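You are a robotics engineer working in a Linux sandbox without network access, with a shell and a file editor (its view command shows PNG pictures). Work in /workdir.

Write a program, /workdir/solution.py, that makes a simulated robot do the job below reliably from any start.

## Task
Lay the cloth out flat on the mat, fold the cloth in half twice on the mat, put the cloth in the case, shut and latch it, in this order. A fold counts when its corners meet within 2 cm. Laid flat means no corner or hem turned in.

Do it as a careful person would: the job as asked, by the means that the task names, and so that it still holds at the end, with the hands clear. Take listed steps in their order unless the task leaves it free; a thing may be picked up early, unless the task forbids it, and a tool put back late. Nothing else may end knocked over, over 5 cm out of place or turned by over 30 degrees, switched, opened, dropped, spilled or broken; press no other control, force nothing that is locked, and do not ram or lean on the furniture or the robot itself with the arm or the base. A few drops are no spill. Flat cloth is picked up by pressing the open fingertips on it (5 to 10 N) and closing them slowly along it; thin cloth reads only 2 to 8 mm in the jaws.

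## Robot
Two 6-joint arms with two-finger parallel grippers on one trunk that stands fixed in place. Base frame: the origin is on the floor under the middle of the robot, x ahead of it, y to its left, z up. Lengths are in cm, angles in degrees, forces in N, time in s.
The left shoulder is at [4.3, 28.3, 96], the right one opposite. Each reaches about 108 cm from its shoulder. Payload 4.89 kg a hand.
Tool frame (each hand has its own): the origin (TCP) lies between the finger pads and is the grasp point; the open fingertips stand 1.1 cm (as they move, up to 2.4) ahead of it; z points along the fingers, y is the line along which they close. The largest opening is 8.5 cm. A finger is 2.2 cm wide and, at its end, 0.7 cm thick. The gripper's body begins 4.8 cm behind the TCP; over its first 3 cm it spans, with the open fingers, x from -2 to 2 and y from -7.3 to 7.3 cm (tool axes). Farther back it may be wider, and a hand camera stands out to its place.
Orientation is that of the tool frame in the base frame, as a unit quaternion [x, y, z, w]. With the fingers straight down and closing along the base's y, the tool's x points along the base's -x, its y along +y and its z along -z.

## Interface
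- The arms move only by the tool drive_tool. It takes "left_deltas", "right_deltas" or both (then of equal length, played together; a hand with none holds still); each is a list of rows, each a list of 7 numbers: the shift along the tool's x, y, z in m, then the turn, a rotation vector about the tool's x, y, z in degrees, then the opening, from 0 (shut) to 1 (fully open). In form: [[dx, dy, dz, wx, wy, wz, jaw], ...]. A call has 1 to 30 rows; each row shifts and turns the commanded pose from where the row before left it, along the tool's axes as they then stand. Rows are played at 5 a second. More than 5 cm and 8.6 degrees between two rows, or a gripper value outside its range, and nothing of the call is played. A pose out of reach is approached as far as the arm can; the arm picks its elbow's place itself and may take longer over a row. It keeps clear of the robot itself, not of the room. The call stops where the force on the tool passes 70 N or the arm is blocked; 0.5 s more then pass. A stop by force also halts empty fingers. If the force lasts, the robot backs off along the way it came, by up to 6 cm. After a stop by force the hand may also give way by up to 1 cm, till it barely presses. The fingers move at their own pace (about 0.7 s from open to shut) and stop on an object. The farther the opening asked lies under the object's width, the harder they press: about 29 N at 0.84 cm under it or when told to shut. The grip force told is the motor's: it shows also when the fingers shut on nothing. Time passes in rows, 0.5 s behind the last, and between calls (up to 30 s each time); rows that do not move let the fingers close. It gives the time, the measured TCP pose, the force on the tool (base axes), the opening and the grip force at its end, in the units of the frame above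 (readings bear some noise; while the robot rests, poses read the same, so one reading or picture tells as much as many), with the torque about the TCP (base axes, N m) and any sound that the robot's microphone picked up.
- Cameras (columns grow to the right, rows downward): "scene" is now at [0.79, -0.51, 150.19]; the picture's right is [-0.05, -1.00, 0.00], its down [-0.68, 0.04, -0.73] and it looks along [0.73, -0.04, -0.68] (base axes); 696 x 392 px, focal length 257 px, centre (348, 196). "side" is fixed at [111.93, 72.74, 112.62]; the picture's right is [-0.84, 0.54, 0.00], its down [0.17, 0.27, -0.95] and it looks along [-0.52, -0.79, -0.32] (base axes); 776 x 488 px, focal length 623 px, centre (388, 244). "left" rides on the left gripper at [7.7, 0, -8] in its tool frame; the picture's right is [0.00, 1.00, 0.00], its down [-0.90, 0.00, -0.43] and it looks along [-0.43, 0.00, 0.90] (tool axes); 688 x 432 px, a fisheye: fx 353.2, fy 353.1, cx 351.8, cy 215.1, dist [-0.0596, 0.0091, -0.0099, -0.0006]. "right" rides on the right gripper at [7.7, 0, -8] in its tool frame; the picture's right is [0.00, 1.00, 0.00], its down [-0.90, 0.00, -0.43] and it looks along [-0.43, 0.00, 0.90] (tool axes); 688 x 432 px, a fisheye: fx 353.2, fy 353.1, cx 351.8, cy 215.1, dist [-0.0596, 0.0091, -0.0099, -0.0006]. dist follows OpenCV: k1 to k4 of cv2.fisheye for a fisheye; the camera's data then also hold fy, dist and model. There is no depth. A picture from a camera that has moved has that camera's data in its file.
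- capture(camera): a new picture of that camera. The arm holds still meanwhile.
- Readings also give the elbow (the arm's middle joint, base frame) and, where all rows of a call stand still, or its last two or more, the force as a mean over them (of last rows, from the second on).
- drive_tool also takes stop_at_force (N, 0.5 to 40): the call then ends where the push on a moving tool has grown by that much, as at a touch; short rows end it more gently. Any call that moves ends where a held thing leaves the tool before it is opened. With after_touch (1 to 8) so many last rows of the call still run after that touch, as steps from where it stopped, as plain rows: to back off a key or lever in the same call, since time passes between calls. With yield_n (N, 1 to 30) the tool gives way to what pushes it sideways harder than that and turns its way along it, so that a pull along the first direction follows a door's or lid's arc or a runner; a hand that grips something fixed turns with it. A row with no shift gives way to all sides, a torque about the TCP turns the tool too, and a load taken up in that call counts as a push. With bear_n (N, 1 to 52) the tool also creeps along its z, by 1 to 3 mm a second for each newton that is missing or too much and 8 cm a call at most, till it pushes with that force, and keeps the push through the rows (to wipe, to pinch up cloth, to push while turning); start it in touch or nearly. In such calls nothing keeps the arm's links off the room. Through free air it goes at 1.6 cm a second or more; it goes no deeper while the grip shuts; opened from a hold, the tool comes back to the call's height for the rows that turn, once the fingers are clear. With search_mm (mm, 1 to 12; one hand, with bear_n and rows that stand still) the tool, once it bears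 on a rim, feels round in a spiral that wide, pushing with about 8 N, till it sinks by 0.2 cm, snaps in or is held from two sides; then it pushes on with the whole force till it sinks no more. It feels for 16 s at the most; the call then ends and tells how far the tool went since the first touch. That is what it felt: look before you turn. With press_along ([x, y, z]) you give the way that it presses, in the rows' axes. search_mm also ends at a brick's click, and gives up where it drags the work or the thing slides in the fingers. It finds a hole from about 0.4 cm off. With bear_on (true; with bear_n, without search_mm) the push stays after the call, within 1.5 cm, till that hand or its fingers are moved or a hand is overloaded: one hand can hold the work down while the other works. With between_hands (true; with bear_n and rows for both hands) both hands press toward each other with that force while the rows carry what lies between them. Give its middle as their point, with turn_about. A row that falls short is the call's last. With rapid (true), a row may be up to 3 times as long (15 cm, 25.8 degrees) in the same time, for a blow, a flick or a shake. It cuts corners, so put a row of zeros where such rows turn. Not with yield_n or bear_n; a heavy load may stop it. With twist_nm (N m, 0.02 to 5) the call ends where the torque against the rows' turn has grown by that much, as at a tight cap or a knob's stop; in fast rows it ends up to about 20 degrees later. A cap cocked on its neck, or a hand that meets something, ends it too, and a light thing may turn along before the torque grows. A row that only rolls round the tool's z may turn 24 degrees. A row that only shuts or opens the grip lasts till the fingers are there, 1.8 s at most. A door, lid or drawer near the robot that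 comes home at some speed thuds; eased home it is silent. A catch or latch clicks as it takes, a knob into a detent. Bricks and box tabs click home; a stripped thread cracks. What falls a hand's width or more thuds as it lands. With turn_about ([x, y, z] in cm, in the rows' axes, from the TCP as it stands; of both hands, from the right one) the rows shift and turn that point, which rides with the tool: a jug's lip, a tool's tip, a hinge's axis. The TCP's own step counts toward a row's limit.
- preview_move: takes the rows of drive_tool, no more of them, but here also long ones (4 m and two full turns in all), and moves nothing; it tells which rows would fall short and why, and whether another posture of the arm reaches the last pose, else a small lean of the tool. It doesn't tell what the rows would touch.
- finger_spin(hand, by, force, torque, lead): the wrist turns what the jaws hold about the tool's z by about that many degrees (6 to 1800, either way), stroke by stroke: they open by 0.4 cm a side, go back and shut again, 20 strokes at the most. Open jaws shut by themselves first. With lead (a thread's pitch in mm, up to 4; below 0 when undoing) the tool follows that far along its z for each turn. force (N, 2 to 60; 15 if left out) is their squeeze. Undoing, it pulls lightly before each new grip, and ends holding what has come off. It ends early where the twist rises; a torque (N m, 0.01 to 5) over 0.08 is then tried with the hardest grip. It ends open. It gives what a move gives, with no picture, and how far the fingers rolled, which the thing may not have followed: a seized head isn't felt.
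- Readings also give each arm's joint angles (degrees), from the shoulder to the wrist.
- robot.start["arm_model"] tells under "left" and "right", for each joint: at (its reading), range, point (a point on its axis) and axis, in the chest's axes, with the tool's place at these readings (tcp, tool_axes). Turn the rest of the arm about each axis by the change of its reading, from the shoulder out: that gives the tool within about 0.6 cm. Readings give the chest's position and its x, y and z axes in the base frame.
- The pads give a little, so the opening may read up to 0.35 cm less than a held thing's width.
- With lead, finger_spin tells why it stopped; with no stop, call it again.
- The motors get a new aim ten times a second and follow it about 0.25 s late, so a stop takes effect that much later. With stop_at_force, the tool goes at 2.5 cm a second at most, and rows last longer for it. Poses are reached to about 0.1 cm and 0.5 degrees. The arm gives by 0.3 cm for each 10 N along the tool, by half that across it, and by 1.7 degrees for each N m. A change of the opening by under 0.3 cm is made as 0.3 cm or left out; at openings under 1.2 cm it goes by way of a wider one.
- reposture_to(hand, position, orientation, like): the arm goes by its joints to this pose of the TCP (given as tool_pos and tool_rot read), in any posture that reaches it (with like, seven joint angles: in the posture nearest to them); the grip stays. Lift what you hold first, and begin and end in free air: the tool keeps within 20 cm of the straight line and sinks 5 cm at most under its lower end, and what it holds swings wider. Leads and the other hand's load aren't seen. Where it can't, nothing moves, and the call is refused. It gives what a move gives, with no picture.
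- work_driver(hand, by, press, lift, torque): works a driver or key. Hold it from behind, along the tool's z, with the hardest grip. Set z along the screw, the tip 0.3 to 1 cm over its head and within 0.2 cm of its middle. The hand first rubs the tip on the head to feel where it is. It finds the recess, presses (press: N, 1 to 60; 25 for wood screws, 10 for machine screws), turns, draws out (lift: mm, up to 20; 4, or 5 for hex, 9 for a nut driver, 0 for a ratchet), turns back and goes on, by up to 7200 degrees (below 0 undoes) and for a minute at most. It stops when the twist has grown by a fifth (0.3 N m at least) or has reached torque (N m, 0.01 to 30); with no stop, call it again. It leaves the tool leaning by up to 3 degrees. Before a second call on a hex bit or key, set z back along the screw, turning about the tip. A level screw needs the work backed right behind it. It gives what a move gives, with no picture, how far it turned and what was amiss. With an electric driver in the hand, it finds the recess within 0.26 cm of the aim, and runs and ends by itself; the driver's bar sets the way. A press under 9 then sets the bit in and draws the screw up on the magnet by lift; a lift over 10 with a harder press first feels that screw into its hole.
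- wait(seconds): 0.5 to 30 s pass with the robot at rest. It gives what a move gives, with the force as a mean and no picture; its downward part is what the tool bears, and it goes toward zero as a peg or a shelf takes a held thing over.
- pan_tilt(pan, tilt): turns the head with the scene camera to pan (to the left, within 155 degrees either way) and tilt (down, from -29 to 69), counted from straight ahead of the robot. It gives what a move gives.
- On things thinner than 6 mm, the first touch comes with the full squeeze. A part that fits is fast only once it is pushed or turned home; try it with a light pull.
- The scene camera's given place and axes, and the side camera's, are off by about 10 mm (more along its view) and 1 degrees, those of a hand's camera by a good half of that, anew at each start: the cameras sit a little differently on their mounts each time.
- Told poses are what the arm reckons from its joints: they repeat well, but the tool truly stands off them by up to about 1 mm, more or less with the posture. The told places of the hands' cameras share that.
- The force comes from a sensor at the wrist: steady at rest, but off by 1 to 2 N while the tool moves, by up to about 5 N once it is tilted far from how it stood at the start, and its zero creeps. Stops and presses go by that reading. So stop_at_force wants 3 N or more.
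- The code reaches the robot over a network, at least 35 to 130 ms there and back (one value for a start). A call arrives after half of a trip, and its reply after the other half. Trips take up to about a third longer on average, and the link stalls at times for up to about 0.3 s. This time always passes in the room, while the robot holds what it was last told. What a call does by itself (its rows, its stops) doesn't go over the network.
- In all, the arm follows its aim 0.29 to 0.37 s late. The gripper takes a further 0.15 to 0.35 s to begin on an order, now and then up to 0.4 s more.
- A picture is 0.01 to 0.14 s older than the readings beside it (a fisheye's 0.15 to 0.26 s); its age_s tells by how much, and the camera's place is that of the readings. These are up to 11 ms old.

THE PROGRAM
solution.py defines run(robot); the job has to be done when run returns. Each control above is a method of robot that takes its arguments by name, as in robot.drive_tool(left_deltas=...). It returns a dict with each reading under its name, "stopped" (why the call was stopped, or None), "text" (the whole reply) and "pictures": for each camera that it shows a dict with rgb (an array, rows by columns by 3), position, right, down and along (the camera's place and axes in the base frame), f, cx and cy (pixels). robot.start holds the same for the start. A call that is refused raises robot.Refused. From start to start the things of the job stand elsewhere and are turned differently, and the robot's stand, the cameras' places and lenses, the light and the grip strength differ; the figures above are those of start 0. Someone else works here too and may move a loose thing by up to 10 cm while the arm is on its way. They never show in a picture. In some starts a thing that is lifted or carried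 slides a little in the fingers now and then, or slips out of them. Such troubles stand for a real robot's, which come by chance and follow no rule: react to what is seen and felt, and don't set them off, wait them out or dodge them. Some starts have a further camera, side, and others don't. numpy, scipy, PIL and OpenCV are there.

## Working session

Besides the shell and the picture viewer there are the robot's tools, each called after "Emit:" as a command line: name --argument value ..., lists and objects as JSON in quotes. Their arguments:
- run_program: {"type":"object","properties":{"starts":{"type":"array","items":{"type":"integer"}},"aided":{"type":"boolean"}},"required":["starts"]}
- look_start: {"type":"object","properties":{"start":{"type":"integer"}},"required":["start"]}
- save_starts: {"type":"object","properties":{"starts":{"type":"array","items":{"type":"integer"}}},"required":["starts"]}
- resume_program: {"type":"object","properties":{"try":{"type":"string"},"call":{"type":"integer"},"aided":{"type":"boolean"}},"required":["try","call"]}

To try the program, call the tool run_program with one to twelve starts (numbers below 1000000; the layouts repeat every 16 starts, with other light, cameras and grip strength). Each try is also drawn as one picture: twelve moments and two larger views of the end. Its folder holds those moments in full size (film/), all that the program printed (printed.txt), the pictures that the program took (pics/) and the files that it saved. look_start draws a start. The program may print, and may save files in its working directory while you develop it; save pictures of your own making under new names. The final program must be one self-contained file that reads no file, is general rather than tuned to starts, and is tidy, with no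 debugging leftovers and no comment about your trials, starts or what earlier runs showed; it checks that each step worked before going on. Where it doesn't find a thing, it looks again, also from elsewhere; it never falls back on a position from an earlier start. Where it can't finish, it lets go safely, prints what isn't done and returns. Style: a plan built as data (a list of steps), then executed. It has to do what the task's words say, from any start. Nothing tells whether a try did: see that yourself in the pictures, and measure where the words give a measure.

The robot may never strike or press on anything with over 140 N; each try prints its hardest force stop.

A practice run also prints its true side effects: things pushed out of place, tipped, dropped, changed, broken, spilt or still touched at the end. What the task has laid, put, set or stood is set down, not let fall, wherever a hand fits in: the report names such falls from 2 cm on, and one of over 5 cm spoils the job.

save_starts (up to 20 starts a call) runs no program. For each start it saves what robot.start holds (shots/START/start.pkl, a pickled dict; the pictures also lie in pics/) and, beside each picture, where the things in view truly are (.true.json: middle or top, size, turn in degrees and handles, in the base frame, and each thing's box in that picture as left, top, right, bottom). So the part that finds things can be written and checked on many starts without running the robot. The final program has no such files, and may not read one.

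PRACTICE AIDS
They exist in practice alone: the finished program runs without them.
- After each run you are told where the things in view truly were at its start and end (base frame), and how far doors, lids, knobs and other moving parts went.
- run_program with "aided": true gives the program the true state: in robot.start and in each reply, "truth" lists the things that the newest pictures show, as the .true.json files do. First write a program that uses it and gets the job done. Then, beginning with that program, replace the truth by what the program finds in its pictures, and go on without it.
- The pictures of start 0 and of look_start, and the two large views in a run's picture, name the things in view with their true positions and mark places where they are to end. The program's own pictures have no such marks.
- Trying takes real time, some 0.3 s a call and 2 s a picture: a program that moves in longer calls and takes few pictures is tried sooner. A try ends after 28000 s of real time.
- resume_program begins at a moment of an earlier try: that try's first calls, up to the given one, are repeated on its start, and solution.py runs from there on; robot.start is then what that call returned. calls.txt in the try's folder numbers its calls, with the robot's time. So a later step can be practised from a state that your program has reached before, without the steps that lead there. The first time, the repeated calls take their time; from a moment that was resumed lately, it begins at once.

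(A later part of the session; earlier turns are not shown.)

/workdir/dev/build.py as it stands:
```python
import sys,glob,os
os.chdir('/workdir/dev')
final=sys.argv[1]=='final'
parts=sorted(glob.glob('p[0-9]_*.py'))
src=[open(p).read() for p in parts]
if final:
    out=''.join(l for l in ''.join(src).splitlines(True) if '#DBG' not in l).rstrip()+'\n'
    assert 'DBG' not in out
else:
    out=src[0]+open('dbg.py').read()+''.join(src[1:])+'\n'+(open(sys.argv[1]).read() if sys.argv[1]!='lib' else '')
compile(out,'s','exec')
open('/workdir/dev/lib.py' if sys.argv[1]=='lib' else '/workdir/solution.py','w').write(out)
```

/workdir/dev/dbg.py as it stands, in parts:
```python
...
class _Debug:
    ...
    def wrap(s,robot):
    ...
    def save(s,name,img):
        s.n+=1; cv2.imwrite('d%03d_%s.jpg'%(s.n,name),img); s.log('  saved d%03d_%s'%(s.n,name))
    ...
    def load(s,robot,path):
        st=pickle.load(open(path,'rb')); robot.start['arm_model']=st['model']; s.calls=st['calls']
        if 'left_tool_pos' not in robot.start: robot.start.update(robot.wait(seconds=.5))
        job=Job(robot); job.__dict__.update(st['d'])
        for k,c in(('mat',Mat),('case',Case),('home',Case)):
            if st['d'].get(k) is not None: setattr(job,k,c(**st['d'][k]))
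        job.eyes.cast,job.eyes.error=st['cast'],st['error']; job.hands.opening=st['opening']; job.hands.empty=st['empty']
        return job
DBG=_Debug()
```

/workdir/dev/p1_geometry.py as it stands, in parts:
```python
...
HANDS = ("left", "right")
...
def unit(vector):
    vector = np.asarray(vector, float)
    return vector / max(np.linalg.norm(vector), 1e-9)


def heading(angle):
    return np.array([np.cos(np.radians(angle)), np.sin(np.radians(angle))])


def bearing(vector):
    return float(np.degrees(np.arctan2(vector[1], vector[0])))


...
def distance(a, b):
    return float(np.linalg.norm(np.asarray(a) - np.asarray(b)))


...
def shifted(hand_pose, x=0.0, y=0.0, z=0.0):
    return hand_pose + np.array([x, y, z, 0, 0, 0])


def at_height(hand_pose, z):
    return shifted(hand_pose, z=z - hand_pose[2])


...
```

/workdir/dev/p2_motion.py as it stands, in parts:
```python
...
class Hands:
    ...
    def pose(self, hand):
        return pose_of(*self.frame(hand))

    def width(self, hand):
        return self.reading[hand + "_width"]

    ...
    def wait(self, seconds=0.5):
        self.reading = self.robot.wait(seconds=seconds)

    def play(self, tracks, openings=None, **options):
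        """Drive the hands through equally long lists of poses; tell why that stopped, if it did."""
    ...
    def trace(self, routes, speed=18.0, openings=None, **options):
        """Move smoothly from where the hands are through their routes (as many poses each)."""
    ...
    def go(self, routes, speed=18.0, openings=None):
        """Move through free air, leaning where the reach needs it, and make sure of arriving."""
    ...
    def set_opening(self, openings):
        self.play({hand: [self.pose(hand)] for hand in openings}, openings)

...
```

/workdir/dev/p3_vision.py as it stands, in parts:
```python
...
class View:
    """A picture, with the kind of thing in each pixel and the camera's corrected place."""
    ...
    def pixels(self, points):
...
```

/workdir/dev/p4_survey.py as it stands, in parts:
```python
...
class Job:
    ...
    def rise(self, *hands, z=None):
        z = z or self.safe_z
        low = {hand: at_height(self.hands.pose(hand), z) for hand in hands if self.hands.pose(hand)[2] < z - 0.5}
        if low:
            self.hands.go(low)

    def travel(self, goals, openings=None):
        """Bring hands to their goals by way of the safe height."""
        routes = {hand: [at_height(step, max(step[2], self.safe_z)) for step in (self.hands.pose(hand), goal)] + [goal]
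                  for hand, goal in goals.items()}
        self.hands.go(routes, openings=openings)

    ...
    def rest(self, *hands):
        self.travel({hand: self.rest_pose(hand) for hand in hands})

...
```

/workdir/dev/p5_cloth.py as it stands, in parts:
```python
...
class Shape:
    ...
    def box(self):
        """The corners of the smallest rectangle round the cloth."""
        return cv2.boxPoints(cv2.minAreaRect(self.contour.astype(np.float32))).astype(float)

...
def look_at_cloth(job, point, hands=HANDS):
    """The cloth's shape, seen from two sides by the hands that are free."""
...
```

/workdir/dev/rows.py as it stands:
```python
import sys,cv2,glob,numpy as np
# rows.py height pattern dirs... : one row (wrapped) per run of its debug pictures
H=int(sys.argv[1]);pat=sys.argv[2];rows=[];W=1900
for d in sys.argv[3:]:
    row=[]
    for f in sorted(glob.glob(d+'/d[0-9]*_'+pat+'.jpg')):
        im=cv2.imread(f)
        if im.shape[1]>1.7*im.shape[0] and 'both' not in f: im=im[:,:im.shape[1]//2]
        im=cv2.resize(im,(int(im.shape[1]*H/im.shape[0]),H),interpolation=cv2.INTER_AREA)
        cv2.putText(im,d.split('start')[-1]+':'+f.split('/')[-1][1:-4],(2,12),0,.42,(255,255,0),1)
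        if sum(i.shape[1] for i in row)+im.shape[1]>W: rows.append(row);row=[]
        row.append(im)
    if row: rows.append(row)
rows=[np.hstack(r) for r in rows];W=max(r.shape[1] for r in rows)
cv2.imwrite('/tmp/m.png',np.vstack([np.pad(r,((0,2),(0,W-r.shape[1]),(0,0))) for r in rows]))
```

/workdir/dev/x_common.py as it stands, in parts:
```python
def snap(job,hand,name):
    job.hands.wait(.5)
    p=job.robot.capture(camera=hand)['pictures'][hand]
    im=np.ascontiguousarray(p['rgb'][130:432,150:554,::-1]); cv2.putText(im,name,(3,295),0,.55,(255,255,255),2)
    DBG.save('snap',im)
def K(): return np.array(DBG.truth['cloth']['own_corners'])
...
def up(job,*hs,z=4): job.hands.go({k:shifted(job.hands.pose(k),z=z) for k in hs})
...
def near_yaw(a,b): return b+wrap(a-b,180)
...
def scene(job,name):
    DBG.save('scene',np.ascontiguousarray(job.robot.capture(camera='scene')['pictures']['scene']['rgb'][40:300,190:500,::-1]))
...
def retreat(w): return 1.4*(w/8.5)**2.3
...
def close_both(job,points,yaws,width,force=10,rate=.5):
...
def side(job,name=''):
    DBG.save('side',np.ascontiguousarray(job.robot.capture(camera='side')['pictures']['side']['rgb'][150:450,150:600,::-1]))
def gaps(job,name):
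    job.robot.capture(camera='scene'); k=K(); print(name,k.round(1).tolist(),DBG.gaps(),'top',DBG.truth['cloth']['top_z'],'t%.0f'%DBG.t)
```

```bash
cd /workdir/dev; cat dbg.py x_common.py; diff x_common.py e20.py
```

```text
import os, pickle, time
np.set_printoptions(precision=2, suppress=True, linewidth=200)
class _Debug:
    def __init__(s): s.f=None; s.n=0; s.views=[]; s.t=0; s.truth={}; s.t0=time.time(); s.calls=0
    def log(s,*a):
        if s.f is None: s.f=open('log.txt','w')
        print('[%d %.0fs]'%(s.calls,s.t),*a,file=s.f,flush=True)
    def drive(s,h,opt):
        r=h.reading; s.t=r['time_s']
        extra=[l for l in r['text'].split('\n') if any(w in l for w in ('sound','heard','click','thud','short'))]
        s.log('  drive',opt or '',' | '.join('%s %s w%.2f F%s'%(k[0],np.round(h.pose(k),1),h.width(k),np.round(h.force(k),1)) for k in HANDS),(r['stopped'] or '')[:90],extra or '')
    def view(s,v):
        s.log('  view',v.camera,len(s.views)); s.views.append(v)
        if len(s.views)>12: s.views[-13]=None
        pickle.dump((v.camera,v.picture,v.tool_axes,v.position,v.axes,dict(s.truth)),open('view%03d.pkl'%(len(s.views)-1),'wb')) if s.keep else None
    keep=False
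    def wrap(s,robot):
        class W:
            def __getattr__(w,k):
                a=getattr(robot,k)
                if k in('start','Refused'): return a
                def f(**kw):
                    r=a(**kw); s.calls+=1
                    for t in r.get('truth') or []: s.truth.setdefault(t['name'],{}).update(t)
                    return r
                return f
        for t in robot.start.get('truth') or []: s.truth.setdefault(t['name'],{}).update(t)
        return W()
    def cloth(s,tag=''):
        t=s.truth.get('cloth')
        if t: s.log('TRUE cloth',tag,t['own_corners'],'top',t['top_z'],s.gaps())
    def gaps(s):
        t=s.truth.get('cloth')
        if not t: return ''
        K=np.array(t['own_corners']); return 'd01,12,23,30,02,13=%s open %.2f'%(np.round([distance(K[a],K[b]) for a,b in((0,1),(1,2),(2,3),(3,0),(0,2),(1,3))],1),t['lies_open'])
    def save(s,name,img):
        s.n+=1; cv2.imwrite('d%03d_%s.jpg'%(s.n,name),img); s.log('  saved d%03d_%s'%(s.n,name))
    def top(s,name,grid,z,views,marks=(),lines=()):
        ims=[]
        for v in views:
            im=v.from_above(grid,z,np.ascontiguousarray(v.picture['rgb'][:,:,::-1]))
            px=lambda p:tuple(int(round(x)) for x in ((np.asarray(p[:2])-grid.origin)/grid.cell)[::-1])
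            for l in lines: cv2.polylines(im,[np.array([px(p) for p in l])],True,(255,255,255),1)
            t=s.truth.get('cloth')
            if t:
                for p in t['own_corners']: cv2.circle(im,px(p),4,(0,255,0),1)
            for p in marks: cv2.drawMarker(im,px(p),(0,0,255),cv2.MARKER_CROSS,9,1)
            ims.append(im[::-1,::-1])
        s.save(name,np.hstack(ims))
    def state(s,job,name):
        d={k:v for k,v in job.__dict__.items() if k not in('robot','hands','eyes')}
        for k in('mat','case','home'):
            if d.get(k) is not None: d[k]=dict(d[k].__dict__)
        pickle.dump(dict(d=d,cast=job.eyes.cast,error=job.eyes.error,model=job.robot.start['arm_model'],opening=job.hands.opening,empty=job.hands.empty,calls=s.calls),open('state_%s.pkl'%name,'wb')); s.log('STATE',name)
    def load(s,robot,path):
        st=pickle.load(open(path,'rb')); robot.start['arm_model']=st['model']; s.calls=st['calls']
        if 'left_tool_pos' not in robot.start: robot.start.update(robot.wait(seconds=.5))
        job=Job(robot); job.__dict__.update(st['d'])
        for k,c in(('mat',Mat),('case',Case),('home',Case)):
            if st['d'].get(k) is not None: setattr(job,k,c(**st['d'][k]))
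        job.eyes.cast,job.eyes.error=st['cast'],st['error']; job.hands.opening=st['opening']; job.hands.empty=st['empty']
        return job
DBG=_Debug()


def snap(job,hand,name):
    job.hands.wait(.5)
    p=job.robot.capture(camera=hand)['pictures'][hand]
    im=np.ascontiguousarray(p['rgb'][130:432,150:554,::-1]); cv2.putText(im,name,(3,295),0,.55,(255,255,255),2)
    DBG.save('snap',im)
def K(): return np.array(DBG.truth['cloth']['own_corners'])
def land(job,hand,point,yaw=0,width=0,lean=(0,0)):
    h=job.hands; t=h.arm[hand].within_reach(pose(point,job.mat.z,yaw,lean))
    h.go({hand:[at_height(h.pose(hand),max(h.pose(hand)[2],job.mat.z+4)),shifted(t,z=4),shifted(t,z=.8)]},openings={hand:width})
    h.touch(hand,shifted(t,z=-1.5),3.); return h.pose(hand)
def slide(job,goals,force=3,speed=5):
    h=job.hands
    r={k:[h.arm[k].within_reach(pose(g,h.pose(k)[2],h.pose(k)[3],h.pose(k)[4:]))] for k,g in goals.items()}
    s=h.trace(r,speed,**({'bear_n':force} if force else {}))
    if s: print('slide',s[:80])
def up(job,*hs,z=4): job.hands.go({k:shifted(job.hands.pose(k),z=z) for k in hs})
def tell(job,name):
    job.robot.capture(camera='scene'); print(name,K().round(1).tolist(),DBG.gaps(),'t%.0f'%DBG.t)
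def hover(job,goals,z=4,width=0):
    h=job.hands
    r={}
    for k,(p,yaw) in goals.items():
        t=pose(p,job.mat.z+z,yaw); r[k]=[at_height(h.pose(k),max(h.pose(k)[2],job.mat.z+z)),t]
    h.go(r,openings=dict.fromkeys(goals,width))
def down(job,k,press=0):
    h=job.hands; h.go({k:at_height(h.pose(k),job.mat.z+.8)}); h.touch(k,at_height(h.pose(k),job.mat.z-1.5),3.)
    if press: h.trace({k:[shifted(h.pose(k),z=-press)]},2)
def jiggle(d,shift,n): return [d+np.append(np.asarray(shift)*(i+1)/n,[0]*4)+np.array([.01*(i%2),0,0,0,0,0]) for i in range(n)]
def close_on(job,hand,point,yaw,width,force,shift=(0,0),rate=.45):
    h=job.hands; t=h.arm[hand].within_reach(pose(point,job.mat.z,yaw),heading(yaw))
    h.go({hand:[at_height(h.pose(hand),max(h.pose(hand)[2],job.mat.z+4)),shifted(t,z=4),shifted(t,z=.9)]},openings={hand:width})
    h.touch(hand,shifted(t,z=-1.5),3.5); d=h.pose(hand)
    h.play({hand:[d]*2},bear_n=force); d=h.pose(hand)
    n=int(np.ceil(width/rate)); tr=jiggle(d,shift,n)
    h.play({hand:tr+tr[-1:]},{hand:[*np.linspace(width,0,n+1)[1:],0]},bear_n=force)
    w=h.width(hand); h.trace({hand:[shifted(h.pose(hand),z=1.5)]},6)
    return w,h.width(hand)
def open_on(job,hand,width,force,shift=(0,0),rate=.4):
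    h=job.hands; down(job,hand); d=h.pose(hand)
    h.play({hand:[d]*2},bear_n=force); d=h.pose(hand)
    n=int(np.ceil(width/rate)); tr=jiggle(d,shift,n)
    h.play({hand:tr+tr[-1:]},{hand:[*np.linspace(0,width,n+1)[1:],width]},bear_n=force)
def corner(i):
    k=K()[:,:2]; return k[i],unit(k[(i+2)%4]-k[i])
def near_yaw(a,b): return b+wrap(a-b,180)
def stretch(job,most=8,force=3):
    h=job.hands; a,b=h.pose('left'),h.pose('right'); u=unit((a-b)[:2])
    s=h.trace({'left':[shifted(a,*(most*u))],'right':[shifted(b,*(-most*u))]},2.5,stop_at_force=force)
    print('stretch %.1f -> %.1f'%(distance(a[:2],b[:2]),distance(h.pose('left')[:2],h.pose('right')[:2])),h.width('left'),h.width('right'),(s or'')[:60],h.force('left'),h.force('right'))
def open_both(job,width,force,rate=.4):
    h=job.hands
    for k in HANDS: down(job,k)
    h.play({k:[h.pose(k)]*2 for k in HANDS},bear_n=force)
    n=int(np.ceil(width/rate)); tr={k:jiggle(h.pose(k),(0,0),n) for k in HANDS}
    h.play({k:t+t[-1:] for k,t in tr.items()},dict.fromkeys(HANDS,[*np.linspace(0,width,n+1)[1:],width]),bear_n=force)
def scene(job,name):
    DBG.save('scene',np.ascontiguousarray(job.robot.capture(camera='scene')['pictures']['scene']['rgb'][40:300,190:500,::-1]))
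def xpinch(job,hand,i,yaw0,sizes=((2.8,3.2),(3.5,4.4),(4.2,5.6),(4.8,6.6))):
    for inset,width in sizes:
        job.robot.capture(camera='scene'); c,u=corner(i)
        w=close_on(job,hand,c+inset*u,near_yaw(bearing(u),yaw0),width,10); print('xpinch',i,inset,width,np.round(w,2))
        if w[1]>.08: return width
    raise Trouble('no hold')
def retreat(w): return 1.4*(w/8.5)**2.3
def iron(job,hand,start,u,stroke=8,force=6):
    h=job.hands; yaw=near_yaw(bearing(u)+90,0)
    hover(job,{hand:(start,yaw)},3); down(job,hand); d=h.pose(hand)
    h.play({hand:[d]*2},bear_n=force); d=h.pose(hand)
    ws=np.linspace(0,stroke,int(stroke/.6)+1)[1:]
    tr=[shifted(d,*(u*w/2),z=-retreat(w)) for w in ws]
    h.play({hand:tr+tr[-1:]},{hand:[*ws,stroke]},bear_n=force); f=h.force(hand)
    up(job,hand,z=4); return f
def close_both(job,points,yaws,width,force=10,rate=.5):
    h=job.hands
    h.go({k:[at_height(h.pose(k),max(h.pose(k)[2],job.mat.z+4)),pose(p,job.mat.z+4,yaws[k]),pose(p,job.mat.z+.5-retreat(width),yaws[k])] for k,p in points.items()},openings=dict.fromkeys(points,width))
    h.play({k:[h.pose(k)]*6 for k in points},bear_n=force)
    ws=np.linspace(width,0,int(width/rate)+1)[1:]
    tr={k:[shifted(h.pose(k),*(.06*(i%2)*heading(yaws[k])),z=.7*(retreat(width)-retreat(w))) for i,w in enumerate(ws)] for k in points}
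    h.play({k:t+t[-1:] for k,t in tr.items()},dict.fromkeys(points,[*ws,0]),bear_n=force)
    h.trace({k:[shifted(h.pose(k),z=1.5)] for k in points},6)
    print('closed',[h.width(k) for k in points],'t%.0f'%DBG.t)
def side(job,name=''):
    DBG.save('side',np.ascontiguousarray(job.robot.capture(camera='side')['pictures']['side']['rgb'][150:450,150:600,::-1]))
def gaps(job,name):
    job.robot.capture(camera='scene'); k=K(); print(name,k.round(1).tolist(),DBG.gaps(),'top',DBG.truth['cloth']['top_z'],'t%.0f'%DBG.t)
85a86,102
> def run(robot):
>     robot=DBG.wrap(robot)
>     job=DBG.load(robot,'/workdir/runs/010_start9/state_survey.pkl'); h=job.hands; m=job.mat
>     try:
>         tell(job,'0'); k=K()[:,:2]; k[1]=k[0]+k[2]-k[3]
>         L,R=(k[2]+k[3])/2,(k[0]+k[1])/2; v=unit(L-R); a=bearing(v)
>         P={'left':L-1.7*v,'right':R+1.7*v}; Y={'left':a-180,'right':a}
>         job.travel({s:pose(P[s],m.z+5,Y[s]) for s in HANDS})
>         close_both(job,P,Y,5.6); snap(job,'left','');snap(job,'right',''); gaps(job,'pinched')
>         span=distance(P['left'],P['right'])
>         def both(x,z,lean=0): return {s:pose(m.place(x,SIDE[s]*span/2),m.z+z,-90*SIDE[s],(lean,0)) for s in HANDS}
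>         def follow(steps,v): h.go({s:[both(*st)[s] for st in steps] for s in HANDS},v)
>         h.go({s:at_height(h.pose(s),m.z+13) for s in HANDS},8); follow([(8,13)],8); h.wait(.5); scene(job,''); gaps(job,'hang')
>         follow([(7,10),(-2,3,25),(-7,1.2,45)],7); scene(job,''); gaps(job,'laid')
>         h.set_opening(dict.fromkeys(HANDS,1.6)); follow([(-11,1.5,45),(-12,6,45)],6); scene(job,''); gaps(job,'free')
>         job.rise(*HANDS); look_at_cloth(job,K()[:,:2].mean(0)-(6,0))
>     except Trouble as e: print(e)
```

```bash
cd /workdir/runs; ls 024_start9 024_start9/film; tail -12 024_start9/log.txt | cut -c1-260; cat 024_start9/printed.txt | cut -c1-250; cat ../shots/9/pics/000_scene.true.json | head -120
```

```text
024_start9:
calls.txt
d001_snap.jpg
d002_snap.jpg
d003_scene.jpg
d004_scene.jpg
d005_scene.jpg
d006_look.jpg
film
film.png
log.txt
pics
printed.txt
solution.py

024_start9/film:
00_643s.png
01_677s.png
02_709s.png
03_727s.png
04_734s.png
05_735s.png
06_735s.png
07_739s.png
08_739s.png
09_743s.png
10_743s.png
11_752s.png
[63 739s]   drive  l [ 73.9  11.7  75.4 -90.1  44.5  -0. ] w0.20 F[0.4 0.3 1.3] | r [ 74.  -11.8  75.4  90.1  45.   -0.2] w0.20 F[-0.3 -0.5 -2.1]  
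[64 739s]   saved d004_scene
[66 741s]   drive  l [ 73.9  11.7  75.4 -90.1  44.5  -0. ] w1.59 F[0.2 0.2 1.4] | r [ 74.  -11.8  75.4  89.9  45.    0.2] w1.59 F[-0.6 -0.4 -1.9]  
[67 743s]   drive  l [ 69.   11.7  80.1 -90.   45.1   0. ] w1.59 F[ 0.5 -0.6  0.8] | r [ 69.  -11.7  80.1  90.1  45.   -0.2] w1.59 F[-0.8 -0.2 -2.4]  
[68 743s]   saved d005_scene
[70 746s]   drive  l [ 69.1  11.7 103.1 -90.   45.1   0. ] w1.59 F[0.1 0.1 1.1] | r [ 68.8 -11.7 103.1  90.1  45.   -0.2] w1.59 F[-0.4  0.1 -1.8]  
[71 751s]   drive  l [ 73.9  13.2 112.1   0.    0.1   0.2] w8.53 F[-0.1 -0.2 -0.4] | r [ 73.9 -12.8 112.2   0.    0.2  -0.1] w8.53 F[-0.5  0.7 -0.2]  
[73 751s]   view left 0
[74 751s]   view right 1
[74 751s] TRUE cloth look [[85.7, -13.7, 74.9], [84.3, -11.7, 74.3], [85.4, 13.1, 74.3], [85.7, 12.9, 75.0]] top 75.6 d01,12,23,30,02,13=[ 2.5 24.8  0.8 26.6 26.8 24.6] open 0.50
[74 751s] area 389
[74 751s]   saved d006_look
0 [[88.1, -16.2, 74.3], [62.5, -14.2, 76.5], [61.9, 12.3, 75.0], [89.4, 10.7, 74.3]] d01,12,23,30,02,13=[25.8 26.5 27.6 26.9 38.7 36.7] open 1.00 t0
closed [0.2, 0.2] t725
pinched [[86.1, -16.5, 74.4], [64.7, -14.0, 76.6], [64.4, 12.2, 75.5], [87.6, 10.7, 74.3]] d01,12,23,30,02,13=[21.7 26.2 23.3 27.2 36.  33.8] open 0.87 top 76.9 t725
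hang [[89.2, -14.0, 75.3], [85.8, -11.8, 77.5], [87.6, 13.2, 75.5], [88.7, 12.7, 75.7]] d01,12,23,30,02,13=[ 4.6 25.1  1.2 26.7 27.2 24.7] open 0.11 top 88.9 t733
laid [[85.8, -13.6, 74.8], [84.3, -11.7, 74.3], [85.4, 13.1, 74.3], [85.6, 13.0, 75.1]] d01,12,23,30,02,13=[ 2.5 24.8  0.8 26.6 26.7 24.7] open 0.49 top 76.6 t739
free [[85.7, -13.7, 74.9], [84.3, -11.7, 74.3], [85.4, 13.1, 74.3], [85.7, 12.9, 75.0]] d01,12,23,30,02,13=[ 2.5 24.8  0.8 26.6 26.8 24.6] open 0.50 top 75.6 t743
{"time_s": 0.0, "things": [{"name": "cloth", "centre": [74.1, 30.3, 75.8], "corners": [[72.1, 39.7, 75.5], [64.4, 23.9, 74.1], [72.6, 21.8, 75.2], [81.6, 32.9, 75.3]], "top_z": 79.2, "own_corners": [[79.9, 36.4, 74.1], [78.1, 28.0, 74.1], [64.4, 23.9, 74.1], [77.8, 30.4, 77.0]], "lies_open": 0.24, "box": [233, 191, 288, 231]}, {"name": "mat", "top": [81.0, 0.0, 74.2], "size": [35.0, 35.0], "yaw": -90.0}, {"name": "case", "top": [87.2, -32.0, 74.4], "size": [18.0, 18.0], "yaw": 165.0}, {"name": "case lid", "centre": [83.7, -44.7, 88.7], "handles": [[77.0, -46.7, 97.8]], "moves": "turns", "axis": [0.97, -0.26, 0.0], "pivot": [84.7, -41.2, 79.8], "now": 112.0, "shut_open": [0.0, 112.0], "box": [463, 127, 506, 196]}, {"name": "case", "centre": [87.3, -31.6, 76.9], "size": [18.6, 19.5, 5.8], "yaw": 165.0, "tilt": 0, "foot_top_z": [74.0, 79.8], "box": [406, 157, 464, 207]}, {"name": "case latch", "centre": [90.2, -21.1, 78.4], "handles": [[90.4, -20.2, 78.7]], "moves": "turns", "axis": [-0.97, 0.26, 0.0], "pivot": [89.8, -22.4, 77.8], "now": 75.0, "shut_open": [0.0, 75.0], "box": [401, 167, 410, 177]}]}
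```

View /workdir/start0/pics/000_side.png

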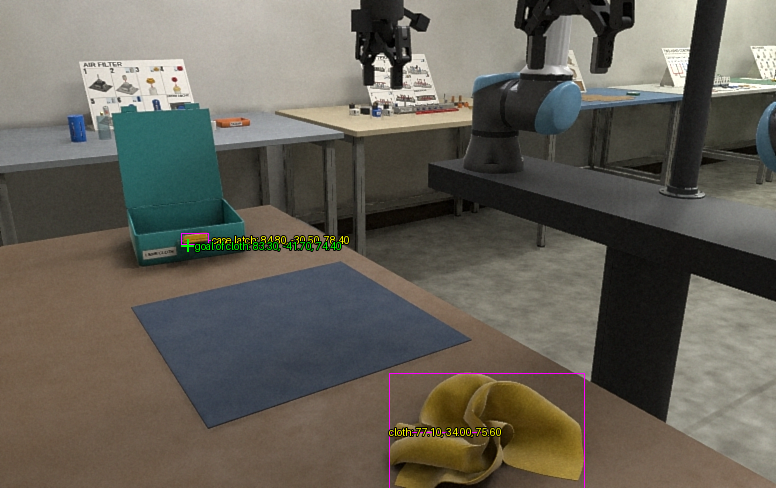

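```bash
cd /workdir/dev; cat x_common.py - > e21.py <<'EOF'
def run(robot):
    robot=DBG.wrap(robot)
    job=DBG.load(robot,'/workdir/runs/010_start9/state_survey.pkl'); h=job.hands; m=job.mat
    h.opening=dict.fromkeys(HANDS,8.5)
    try:
        gaps(job,'0'); c=np.array([79.,-.3])
        job.rest('right'); job.travel({'left':pose(c,m.z+5,0)})
        close_both(job,{'left':c},{'left':0},6.); snap(job,'left',''); gaps(job,'pinched')
        def follow(steps,v): h.go({'left':[pose((c[0],y),m.z+z,0,(0,l)) for y,z,l in steps]},v)
        follow([(c[1],6,0)],6); side(job); 
        follow([(c[1],13,0),(-8,13,0)],8); h.wait(.5); scene(job,''); side(job); gaps(job,'hang')
        follow([(-7,10,0),(2,3,-25),(7,1.5,-45)],7); side(job); gaps(job,'laid')
        h.set_opening({'left':2.}); follow([(11,1.8,-45),(12,6,-45)],6); side(job); gaps(job,'free')
        job.rise(*HANDS); look_at_cloth(job,K()[:,:2].mean(0)+(0,6))
    except Trouble as e: print(e)
EOF
python3 build.py e21.py; tail -3 ../runs/024_start9/calls.txt | cut -c1-200; ls ../shots/9/pics
```

```text
430 752.0 s wait
431 752.1 s capture
432 752.2 s capture
000_left.json
000_left.png
000_left.true.json
000_right.json
000_right.png
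000_right.true.json
000_scene.json
000_scene.png
000_scene.true.json
000_side.json
000_side.png
000_side.true.json
```

Emit:
resume_program --try "024_start9" --call 432 --aided true

```text
start 9: the program ran to its end; ended at 792 s after 29 calls; force stops 0; side effects: none; picture: runs/025_start9/film.png
truly, at the start (base frame, cm): cloth middle [74.1, 30.3, 75.8], its own corners [[79.9, 36.4, 74.1], [78.1, 28.0, 74.1], [64.4, 23.9, 74.1], [77.8, 30.4, 77.0]], 24% lying open; mat top [81.0, 0.0, 74.2], turned -90.0 degrees; case top [87.2, -32.0, 74.4], turned 165.0 degrees; case lid middle [83.7, -44.7, 88.7], turned to 112.0 degrees (shut 0.0, open 112.0); case middle [87.3, -31.6, 76.9], turned 165.0 degrees; case latch middle [90.2, -21.1, 78.4], turned to 75.0 degrees (shut 0.0, open 75.0)
truly, at the end (base frame, cm): cloth middle [77.2, 1.2, 76.1], its own corners [[85.8, -3.2, 75.3], [77.0, -8.3, 74.6], [76.1, 2.2, 74.3], [78.4, -1.3, 75.1]], 28% lying open; mat top [81.0, 0.0, 74.2], turned -90.0 degrees; case top [87.2, -32.0, 74.4], turned 165.0 degrees; case latch middle [90.2, -21.1, 78.4], turned to 75.0 degrees (shut 0.0, open 75.0); case lid middle [83.7, -44.7, 88.7], turned to 112.0 degrees (shut 0.0, open 112.0)
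truly, parts that move: case lid turns from 0 (shut) to 112 (open) degrees: 112 at the start, 112 to 112 on the way, 112 at the end; case latch turns from 0 (shut) to 75 (open) degrees: 75 at the start, 75 to 75 on the way, 75 at the end
0 [[85.7, -13.7, 74.9], [84.3, -11.7, 74.3], [85.4, 13.1, 74.3], [85.7, 12.9, 75.0]] d01,12,23,30,02,13=[ 2.5 24.8  0.8 26.6 26.8 24.6] open 0.50 top 75.6 t0
closed [0.2] t769
pinched [[85.8, -10.6, 74.8], [84.3, -11.7, 74.3], [84.8, 13.6, 74.3], [83.9, 10.3, 74.4]] d01,12,23,30,02,13=[ 1.9 25.3  3.4 21.  24.2 22. ] open 0.37 top 79.1 t769
hang [[84.2, -10.0, 76.1], [77.3, -8.5, 74.3], [75.4, 2.4, 74.9], [76.9, -6.1, 76.0]] d01,12,23,30,02,13=[ 7.3 11.1  8.7  8.3 15.3  3. ] open 0.18 top 89.3 t775
laid [[85.7, -3.1, 75.3], [77.1, -8.2, 74.9], [76.1, 2.2, 74.2], [78.4, -1.2, 75.2]] d01,12,23,30,02,13=[10.  10.5  4.2  7.5 11.   7.1] open 0.28 top 80.0 t780
free [[85.8, -3.2, 75.3], [77.0, -8.3, 74.6], [76.1, 2.2, 74.3], [78.4, -1.3, 75.1]] d01,12,23,30,02,13=[10.2 10.5  4.3  7.6 11.1  7.2] open 0.28 top 80.1 t784
```

```bash
cd /workdir/runs; python3 ../dev/rows.py 280 '*' 025_start9
```

```text
(no output)
```

View /tmp/m.png

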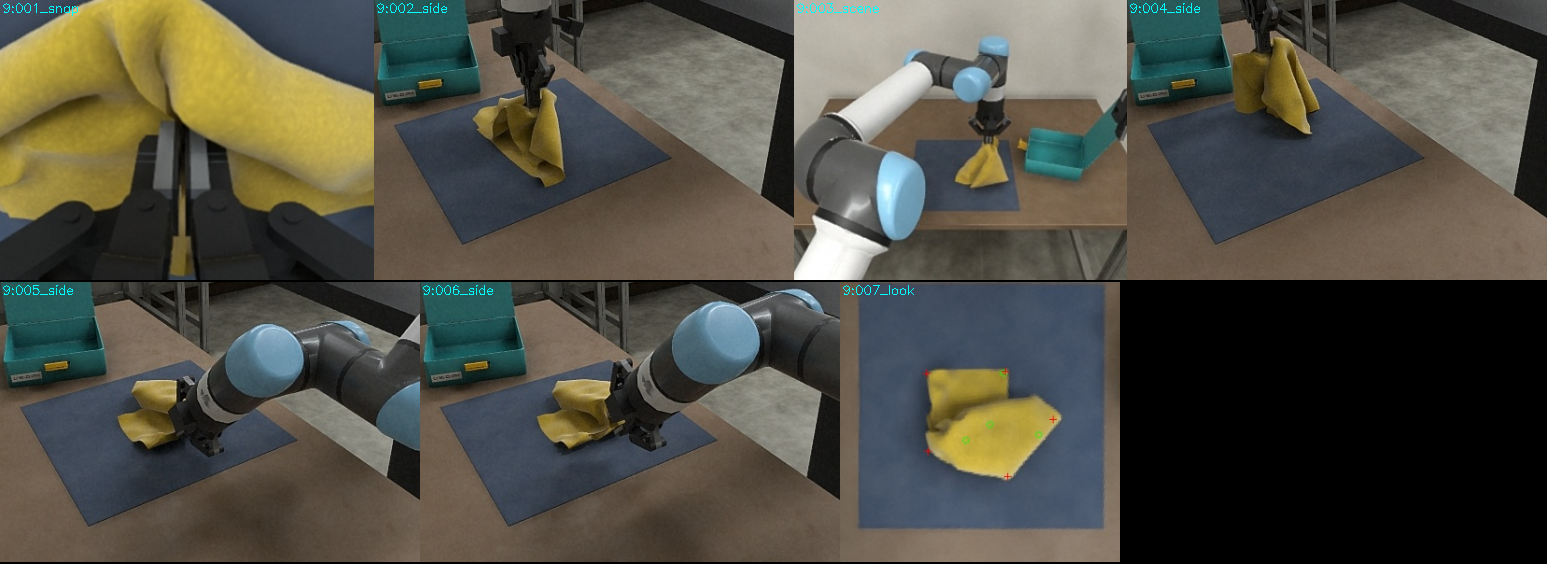

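```bash
cd /workdir/dev; cat >> x_common.py <<'EOF'
def gp(job,hand,a,b,force=10,fixed=0.,rate=.5,lift=1.5,yaw0=0,lean=(0,0)):
    """fingers land at a and b; they meet at a+(0.5-0.5*fixed)*(b-a)"""
    h=job.hands; a,b=np.array(a,float),np.array(b,float); width=distance(a,b); u=unit(b-a); c=(a+b)/2; yaw=near_yaw(bearing(u)+90,yaw0)
    h.go({hand:[at_height(h.pose(hand),max(h.pose(hand)[2],job.mat.z+5)),pose(c,job.mat.z+5,yaw,lean),pose(c,job.mat.z+.6-retreat(width),yaw,lean)]},openings={hand:width})
    h.play({hand:[h.pose(hand)]*6},bear_n=force)
    ws=np.linspace(width,0,int(width/rate)+1)[1:]
    tr=[shifted(h.pose(hand),*(.06*(i%2)*heading(yaw)-fixed*u*(width-w)/2),z=.7*(retreat(width)-retreat(w))) for i,w in enumerate(ws)]
    h.play({hand:tr+tr[-1:]},{hand:[*ws,0]},bear_n=force)
    w=h.width(hand); h.trace({hand:[shifted(h.pose(hand),z=lift)]},6); print('gp',a,b,force,fixed,'->',w,h.width(hand))
def ungp(job,hand,a,b,force=10,fixed=0.,rate=.5):
    h=job.hands; a,b=np.array(a,float),np.array(b,float); width=distance(a,b); u=unit(b-a)
    h.go({hand:at_height(h.pose(hand),job.mat.z+.5)}); h.play({hand:[h.pose(hand)]*5},bear_n=force)
    ws=np.linspace(0,width,int(width/rate)+1)[1:]; d=h.pose(hand)
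    tr=[shifted(d,*(.06*(i%2)*heading(d[3])+fixed*u*w/2),z=-.7*retreat(w)) for i,w in enumerate(ws)]
    h.play({hand:tr+tr[-1:]},{hand:[*ws,width]},bear_n=force); up(job,hand,z=5)
def zoom(job,at,r=90):
    p=job.robot.capture(camera='side')['pictures']['side']; v=View('side',p); x,y=v.pixels(np.array([at[0],at[1],job.mat.z+3.])).astype(int)
    DBG.save('zoom',cv2.resize(np.ascontiguousarray(p['rgb'][max(0,y-r):y+r,max(0,x-r):x+r,::-1]),(400,400),interpolation=cv2.INTER_CUBIC))
def begin(robot,opening=8.5,state='010_start9/state_survey'):
    job=DBG.load(DBG.wrap(robot),'/workdir/runs/%s.pkl'%state); job.hands.opening=dict.fromkeys(HANDS,opening); return job,job.hands,job.mat
EOF
cat x_common.py - > e22.py <<'EOF'
def run(robot):
    job,h,m=begin(robot)
    try:
        gaps(job,'0'); job.rest('right'); job.travel({'left':pose((80,5),m.z+8,0)})
        for a,b,f,fx in (((84.3,-2.5),(84.3,2.5),25,0),((79,9),(79,14),12,1),((82,0),(86.8,0),12,1),((79,-9),(79,-14.5),12,.3)):
            gp(job,'left',a,b,f,fx,lift=3); zoom(job,b); snap(job,'left',''); gaps(job,'pinched')
            ungp(job,'left',a,b,8,fx); gaps(job,'undone')
    except Trouble as e: print(e)
EOF
python3 build.py e22.py
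```

```text
(no output)
```

Emit:
resume_program --try "024_start9" --call 432 --aided true

```text
start 9: the program ran to its end; ended at 837 s after 55 calls; force stops 0; side effects: none; picture: runs/026_start9/film.png
truly, at the start (base frame, cm): cloth middle [74.1, 30.3, 75.8], its own corners [[79.9, 36.4, 74.1], [78.1, 28.0, 74.1], [64.4, 23.9, 74.1], [77.8, 30.4, 77.0]], 24% lying open; mat top [81.0, 0.0, 74.2], turned -90.0 degrees; case top [87.2, -32.0, 74.4], turned 165.0 degrees; case lid middle [83.7, -44.7, 88.7], turned to 112.0 degrees (shut 0.0, open 112.0); case middle [87.3, -31.6, 76.9], turned 165.0 degrees; case latch middle [90.2, -21.1, 78.4], turned to 75.0 degrees (shut 0.0, open 75.0)
truly, at the end (base frame, cm): cloth middle [79.5, -0.8, 74.8], its own corners [[86.1, -12.9, 74.4], [81.7, -11.1, 74.6], [84.5, 11.1, 74.3], [85.8, 10.2, 74.4]], 44% lying open; mat top [81.0, 0.0, 74.2], turned -90.0 degrees; case top [87.2, -32.0, 74.4], turned 165.0 degrees; case latch middle [90.2, -21.1, 78.4], turned to 75.0 degrees (shut 0.0, open 75.0); case middle [87.3, -31.6, 76.9], turned 165.0 degrees; case lid middle [83.7, -44.7, 88.7], turned to 112.0 degrees (shut 0.0, open 112.0)
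truly, parts that move: case lid turns from 0 (shut) to 112 (open) degrees: 112 at the start, 112 to 112 on the way, 112 at the end; case latch turns from 0 (shut) to 75 (open) degrees: 75 at the start, 75 to 75 on the way, 75 at the end
0 [[85.7, -13.7, 74.9], [84.3, -11.7, 74.3], [85.4, 13.1, 74.3], [85.7, 12.9, 75.0]] d01,12,23,30,02,13=[ 2.5 24.8  0.8 26.6 26.8 24.6] open 0.50 top 75.6 t0
gp [84.3 -2.5] [84.3  2.5] 25 0 -> 0.68 0.2
pinched [[87.6, -11.2, 74.6], [84.3, -11.7, 74.3], [85.4, 13.1, 74.3], [86.3, 11.0, 74.3]] d01,12,23,30,02,13=[ 3.4 24.8  2.3 22.2 24.4 22.8] open 0.49 top 77.6 t772
undone [[87.4, -11.8, 74.7], [84.3, -11.8, 74.3], [85.4, 13.1, 74.3], [86.3, 11.0, 74.3]] d01,12,23,30,02,13=[ 3.1 24.9  2.3 22.8 25.  22.9] open 0.49 top 77.1 t781
gp [79.  9.] [79. 14.] 12 1 -> 0.84 0.28
pinched [[87.4, -11.8, 74.7], [84.3, -11.8, 74.3], [84.5, 10.6, 75.7], [84.7, 11.7, 76.7]] d01,12,23,30,02,13=[ 3.1 22.4  1.5 23.7 22.6 23.6] open 0.44 top 79.5 t790
undone [[87.4, -11.8, 74.7], [84.3, -11.8, 74.3], [84.5, 11.1, 74.3], [85.2, 11.6, 74.4]] d01,12,23,30,02,13=[ 3.1 22.9  0.9 23.5 23.1 23.4] open 0.46 top 77.1 t798
gp [82.  0.] [86.8  0. ] 12 1 -> 0.64 0.2
pinched [[87.0, -11.4, 75.2], [84.3, -11.8, 74.3], [84.5, 11.1, 74.3], [85.5, 10.9, 74.3]] d01,12,23,30,02,13=[ 2.9 22.9  1.  22.4 22.7 22.7] open 0.45 top 78.2 t808
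undone [[87.0, -11.5, 74.8], [84.3, -11.8, 74.3], [84.5, 11.1, 74.3], [85.5, 10.9, 74.3]] d01,12,23,30,02,13=[ 2.8 22.9  1.  22.5 22.7 22.7] open 0.46 top 77.0 t816
gp [79. -9.] [ 79.  -14.5] 12 0.3 -> 0.32 0.32
pinched [[84.8, -13.0, 77.6], [82.1, -9.9, 76.2], [84.5, 11.1, 74.3], [85.8, 10.2, 74.4]] d01,12,23,30,02,13=[ 4.3 21.2  1.6 23.4 24.3 20.5] open 0.42 top 79.0 t828
undone [[86.1, -12.9, 74.4], [81.7, -11.1, 74.6], [84.5, 11.1, 74.3], [85.8, 10.2, 74.4]] d01,12,23,30,02,13=[ 4.8 22.4  1.6 23.1 24.1 21.7] open 0.45 top 76.7 t837
```

```bash
cd /workdir/runs; python3 ../dev/rows.py 280 '*' 026_start9
```

```text
(no output)
```

View /tmp/m.png

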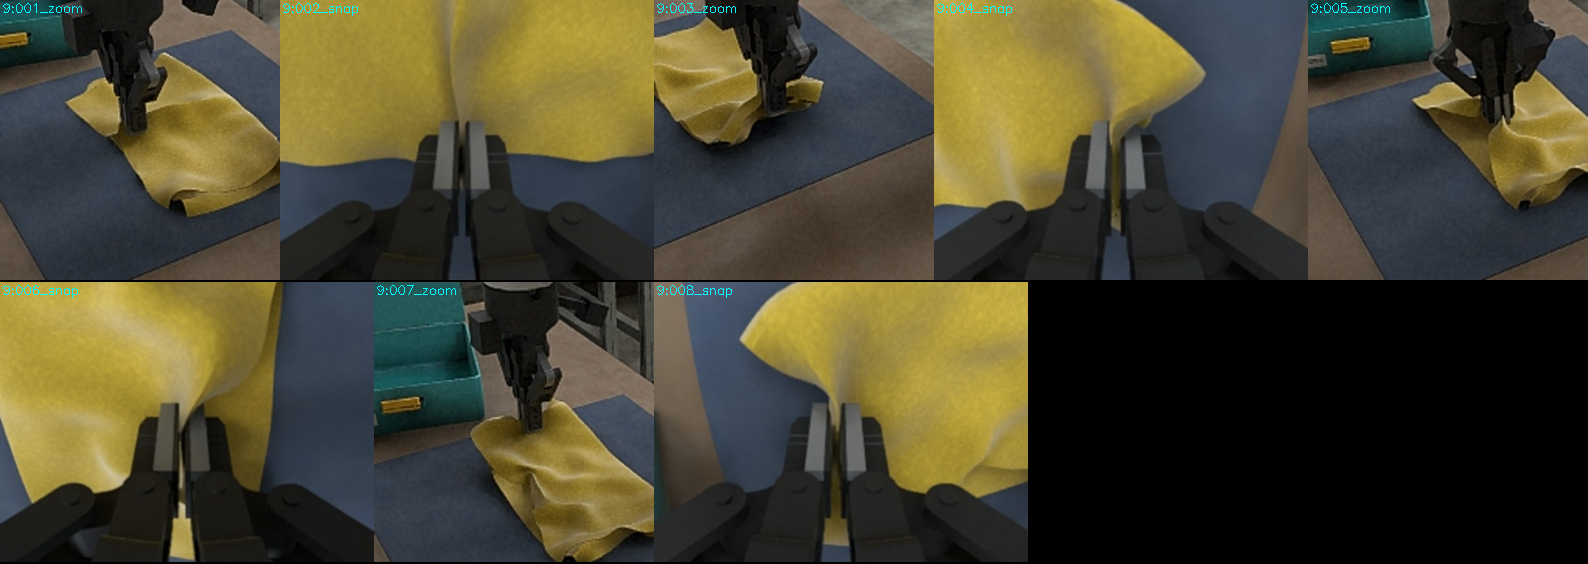

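```bash
cd /workdir/dev; cat x_common.py - > e23.py <<'EOF'
def run(robot):
    job,h,m=begin(robot)
    try:
        gaps(job,'0'); s=look_at_cloth(job,np.array([79.,0])); print(s.box())
        mid=s.contour[np.abs(s.contour[:,1]+.3)<2]; x0,x1=mid[:,0].min(),mid[:,0].max(); print(x0,x1)
        job.travel({'left':pose((x0,0),m.z+8,0),'right':pose((86,-22),m.z+12,90,(0,35))})
        gp(job,'left',(x0+1.2,-3.3),(x0+1.2,2.7),10,0,lift=.5); h.wait(1); print(h.width('left'))
        for z,lean,dx in ((.7,0,0),(3.5,0,0),(3.5,30,0),(6.5,30,1),(9,40,2)):
            h.go({'left':pose((x0+1.2+dx,-.3),m.z+z,0,(lean,0))},6); zoom(job,(79,0)); snap(job,'right','%s %s'%(z,lean)); gaps(job,'z')
    except Trouble as e: print(e)
EOF
sed -i 's/p\[.rgb.\]\[130:432,150:554,::-1\]/p["rgb"][:,50:650,::-1]/' e23.py
python3 build.py e23.py
```

```text
(no output)
```

Emit:
resume_program --try "024_start9" --call 432 --aided true

```text
start 9: the program ran to its end; ended at 791 s after 36 calls; force stops 0; side effects: lc cloth is still touched; picture: runs/027_start9/film.png
truly, at the start (base frame, cm): cloth middle [74.1, 30.3, 75.8], its own corners [[79.9, 36.4, 74.1], [78.1, 28.0, 74.1], [64.4, 23.9, 74.1], [77.8, 30.4, 77.0]], 24% lying open; mat top [81.0, 0.0, 74.2], turned -90.0 degrees; case top [87.2, -32.0, 74.4], turned 165.0 degrees; case lid middle [83.7, -44.7, 88.7], turned to 112.0 degrees (shut 0.0, open 112.0); case middle [87.3, -31.6, 76.9], turned 165.0 degrees; case latch middle [90.2, -21.1, 78.4], turned to 75.0 degrees (shut 0.0, open 75.0)
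truly, at the end (base frame, cm): cloth middle [78.8, -0.2, 78.0], its own corners [[83.5, -5.5, 74.5], [82.5, -10.0, 74.3], [82.3, 12.2, 74.3], [83.5, 5.0, 74.4]], 32% lying open; mat top [81.0, 0.0, 74.2], turned -90.0 degrees; case top [87.2, -32.0, 74.4], turned 165.0 degrees; case latch middle [90.2, -21.1, 78.4], turned to 75.0 degrees (shut 0.0, open 75.0); case middle [87.3, -31.6, 76.9], turned 165.0 degrees; case lid middle [83.7, -44.7, 88.7], turned to 112.0 degrees (shut 0.0, open 112.0)
truly, parts that move: case lid turns from 0 (shut) to 112 (open) degrees: 112 at the start, 112 to 112 on the way, 112 at the end; case latch turns from 0 (shut) to 75 (open) degrees: 75 at the start, 75 to 75 on the way, 75 at the end
0 [[85.7, -13.7, 74.9], [84.3, -11.7, 74.3], [85.4, 13.1, 74.3], [85.7, 12.9, 75.0]] d01,12,23,30,02,13=[ 2.5 24.8  0.8 26.6 26.8 24.6] open 0.50 top 75.6 t0
[[ 72.2  -14.07]
 [ 86.6  -14.07]
 [ 86.6   13.93]
 [ 72.2   13.93]]
72.40409348256212 86.40409348256212
gp [73.6 -3.3] [73.6  2.7] 10 0 -> 0.84 0.6
0.6
z [[85.0, -11.4, 74.9], [83.9, -11.3, 74.3], [84.0, 13.2, 74.3], [84.3, 10.4, 74.4]] d01,12,23,30,02,13=[ 1.3 24.5  2.8 21.8 24.6 21.7] open 0.44 top 77.8 t777
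z [[84.8, -10.9, 74.9], [83.6, -10.9, 74.3], [83.6, 12.8, 74.3], [83.9, 10.0, 74.4]] d01,12,23,30,02,13=[ 1.3 23.7  2.8 20.9 23.7 20.9] open 0.43 top 79.9 t780
z [[84.5, -9.4, 74.9], [83.5, -10.8, 74.3], [83.6, 12.8, 74.3], [83.8, 8.5, 74.4]] d01,12,23,30,02,13=[ 1.8 23.6  4.3 17.9 22.2 19.3] open 0.42 top 80.5 t783
z [[84.0, -8.1, 74.6], [83.3, -10.6, 74.3], [83.3, 12.7, 74.3], [83.7, 6.9, 74.4]] d01,12,23,30,02,13=[ 2.6 23.3  5.8 15.  20.8 17.5] open 0.37 top 83.2 t786
z [[83.5, -5.5, 74.5], [82.5, -10.0, 74.3], [82.3, 12.2, 74.3], [83.5, 5.0, 74.4]] d01,12,23,30,02,13=[ 4.6 22.2  7.3 10.5 17.7 15. ] open 0.32 top 85.7 t789
```

```bash
cd /workdir/runs; python3 ../dev/rows.py 280 '*' 027_start9
```

```text
(no output)
```

View /tmp/m.png

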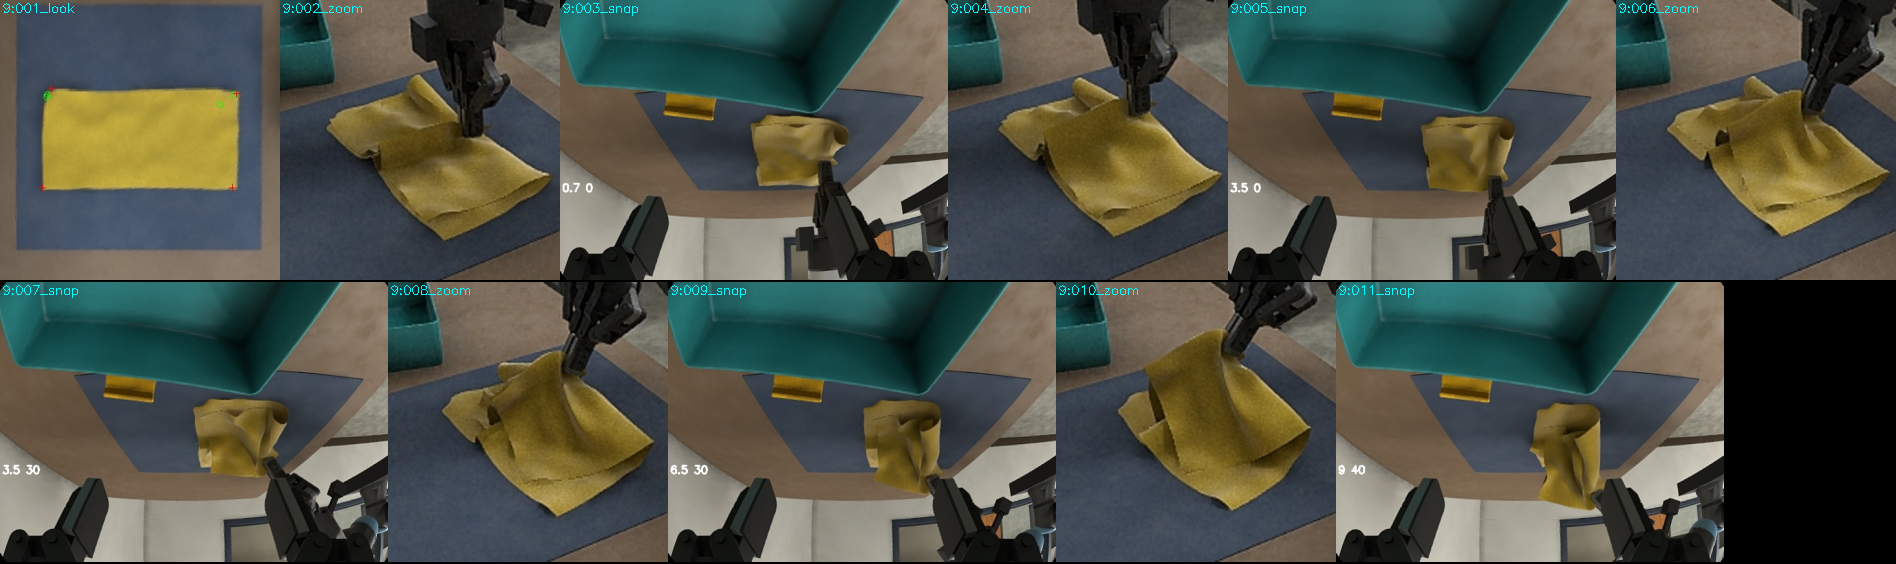

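```bash
cd /workdir/dev; cat x_common.py - > e24.py <<'EOF'
def run(robot):
    job,h,m=begin(robot)
    try:
        gaps(job,'0'); X=79.2
        job.rest('right'); job.travel({'left':pose((X,-12),m.z+8,0)})
        gp(job,'left',(X,-11.2),(X,-14.6),12,1,lift=1,rate=.3); zoom(job,(X,-12)); snap(job,'left',''); gaps(job,'pinched')
        def follow(steps,v=7): h.go({'left':[pose((X,y),m.z+z,0,(0,l)) for y,z,l in steps]},v)
        follow([(-10,5,0),(-5,9,-10)]); zoom(job,(X,-4)); gaps(job,'a')
        follow([(1,9,-25),(6,6.5,-40)]); zoom(job,(X,2)); gaps(job,'b')
        follow([(10,3.5,-48),(11.3,1.6,-50)]); zoom(job,(X,6)); gaps(job,'c')
        h.set_opening({'left':1.6}); follow([(15,2.5,-50),(16,6,-50)],6); zoom(job,(X,6)); gaps(job,'free')
        job.rise(*HANDS); look_at_cloth(job,K()[:,:2].mean(0)-(6,6))
    except Trouble as e: print(e)
EOF
python3 build.py e24.py
```

```text
(no output)
```

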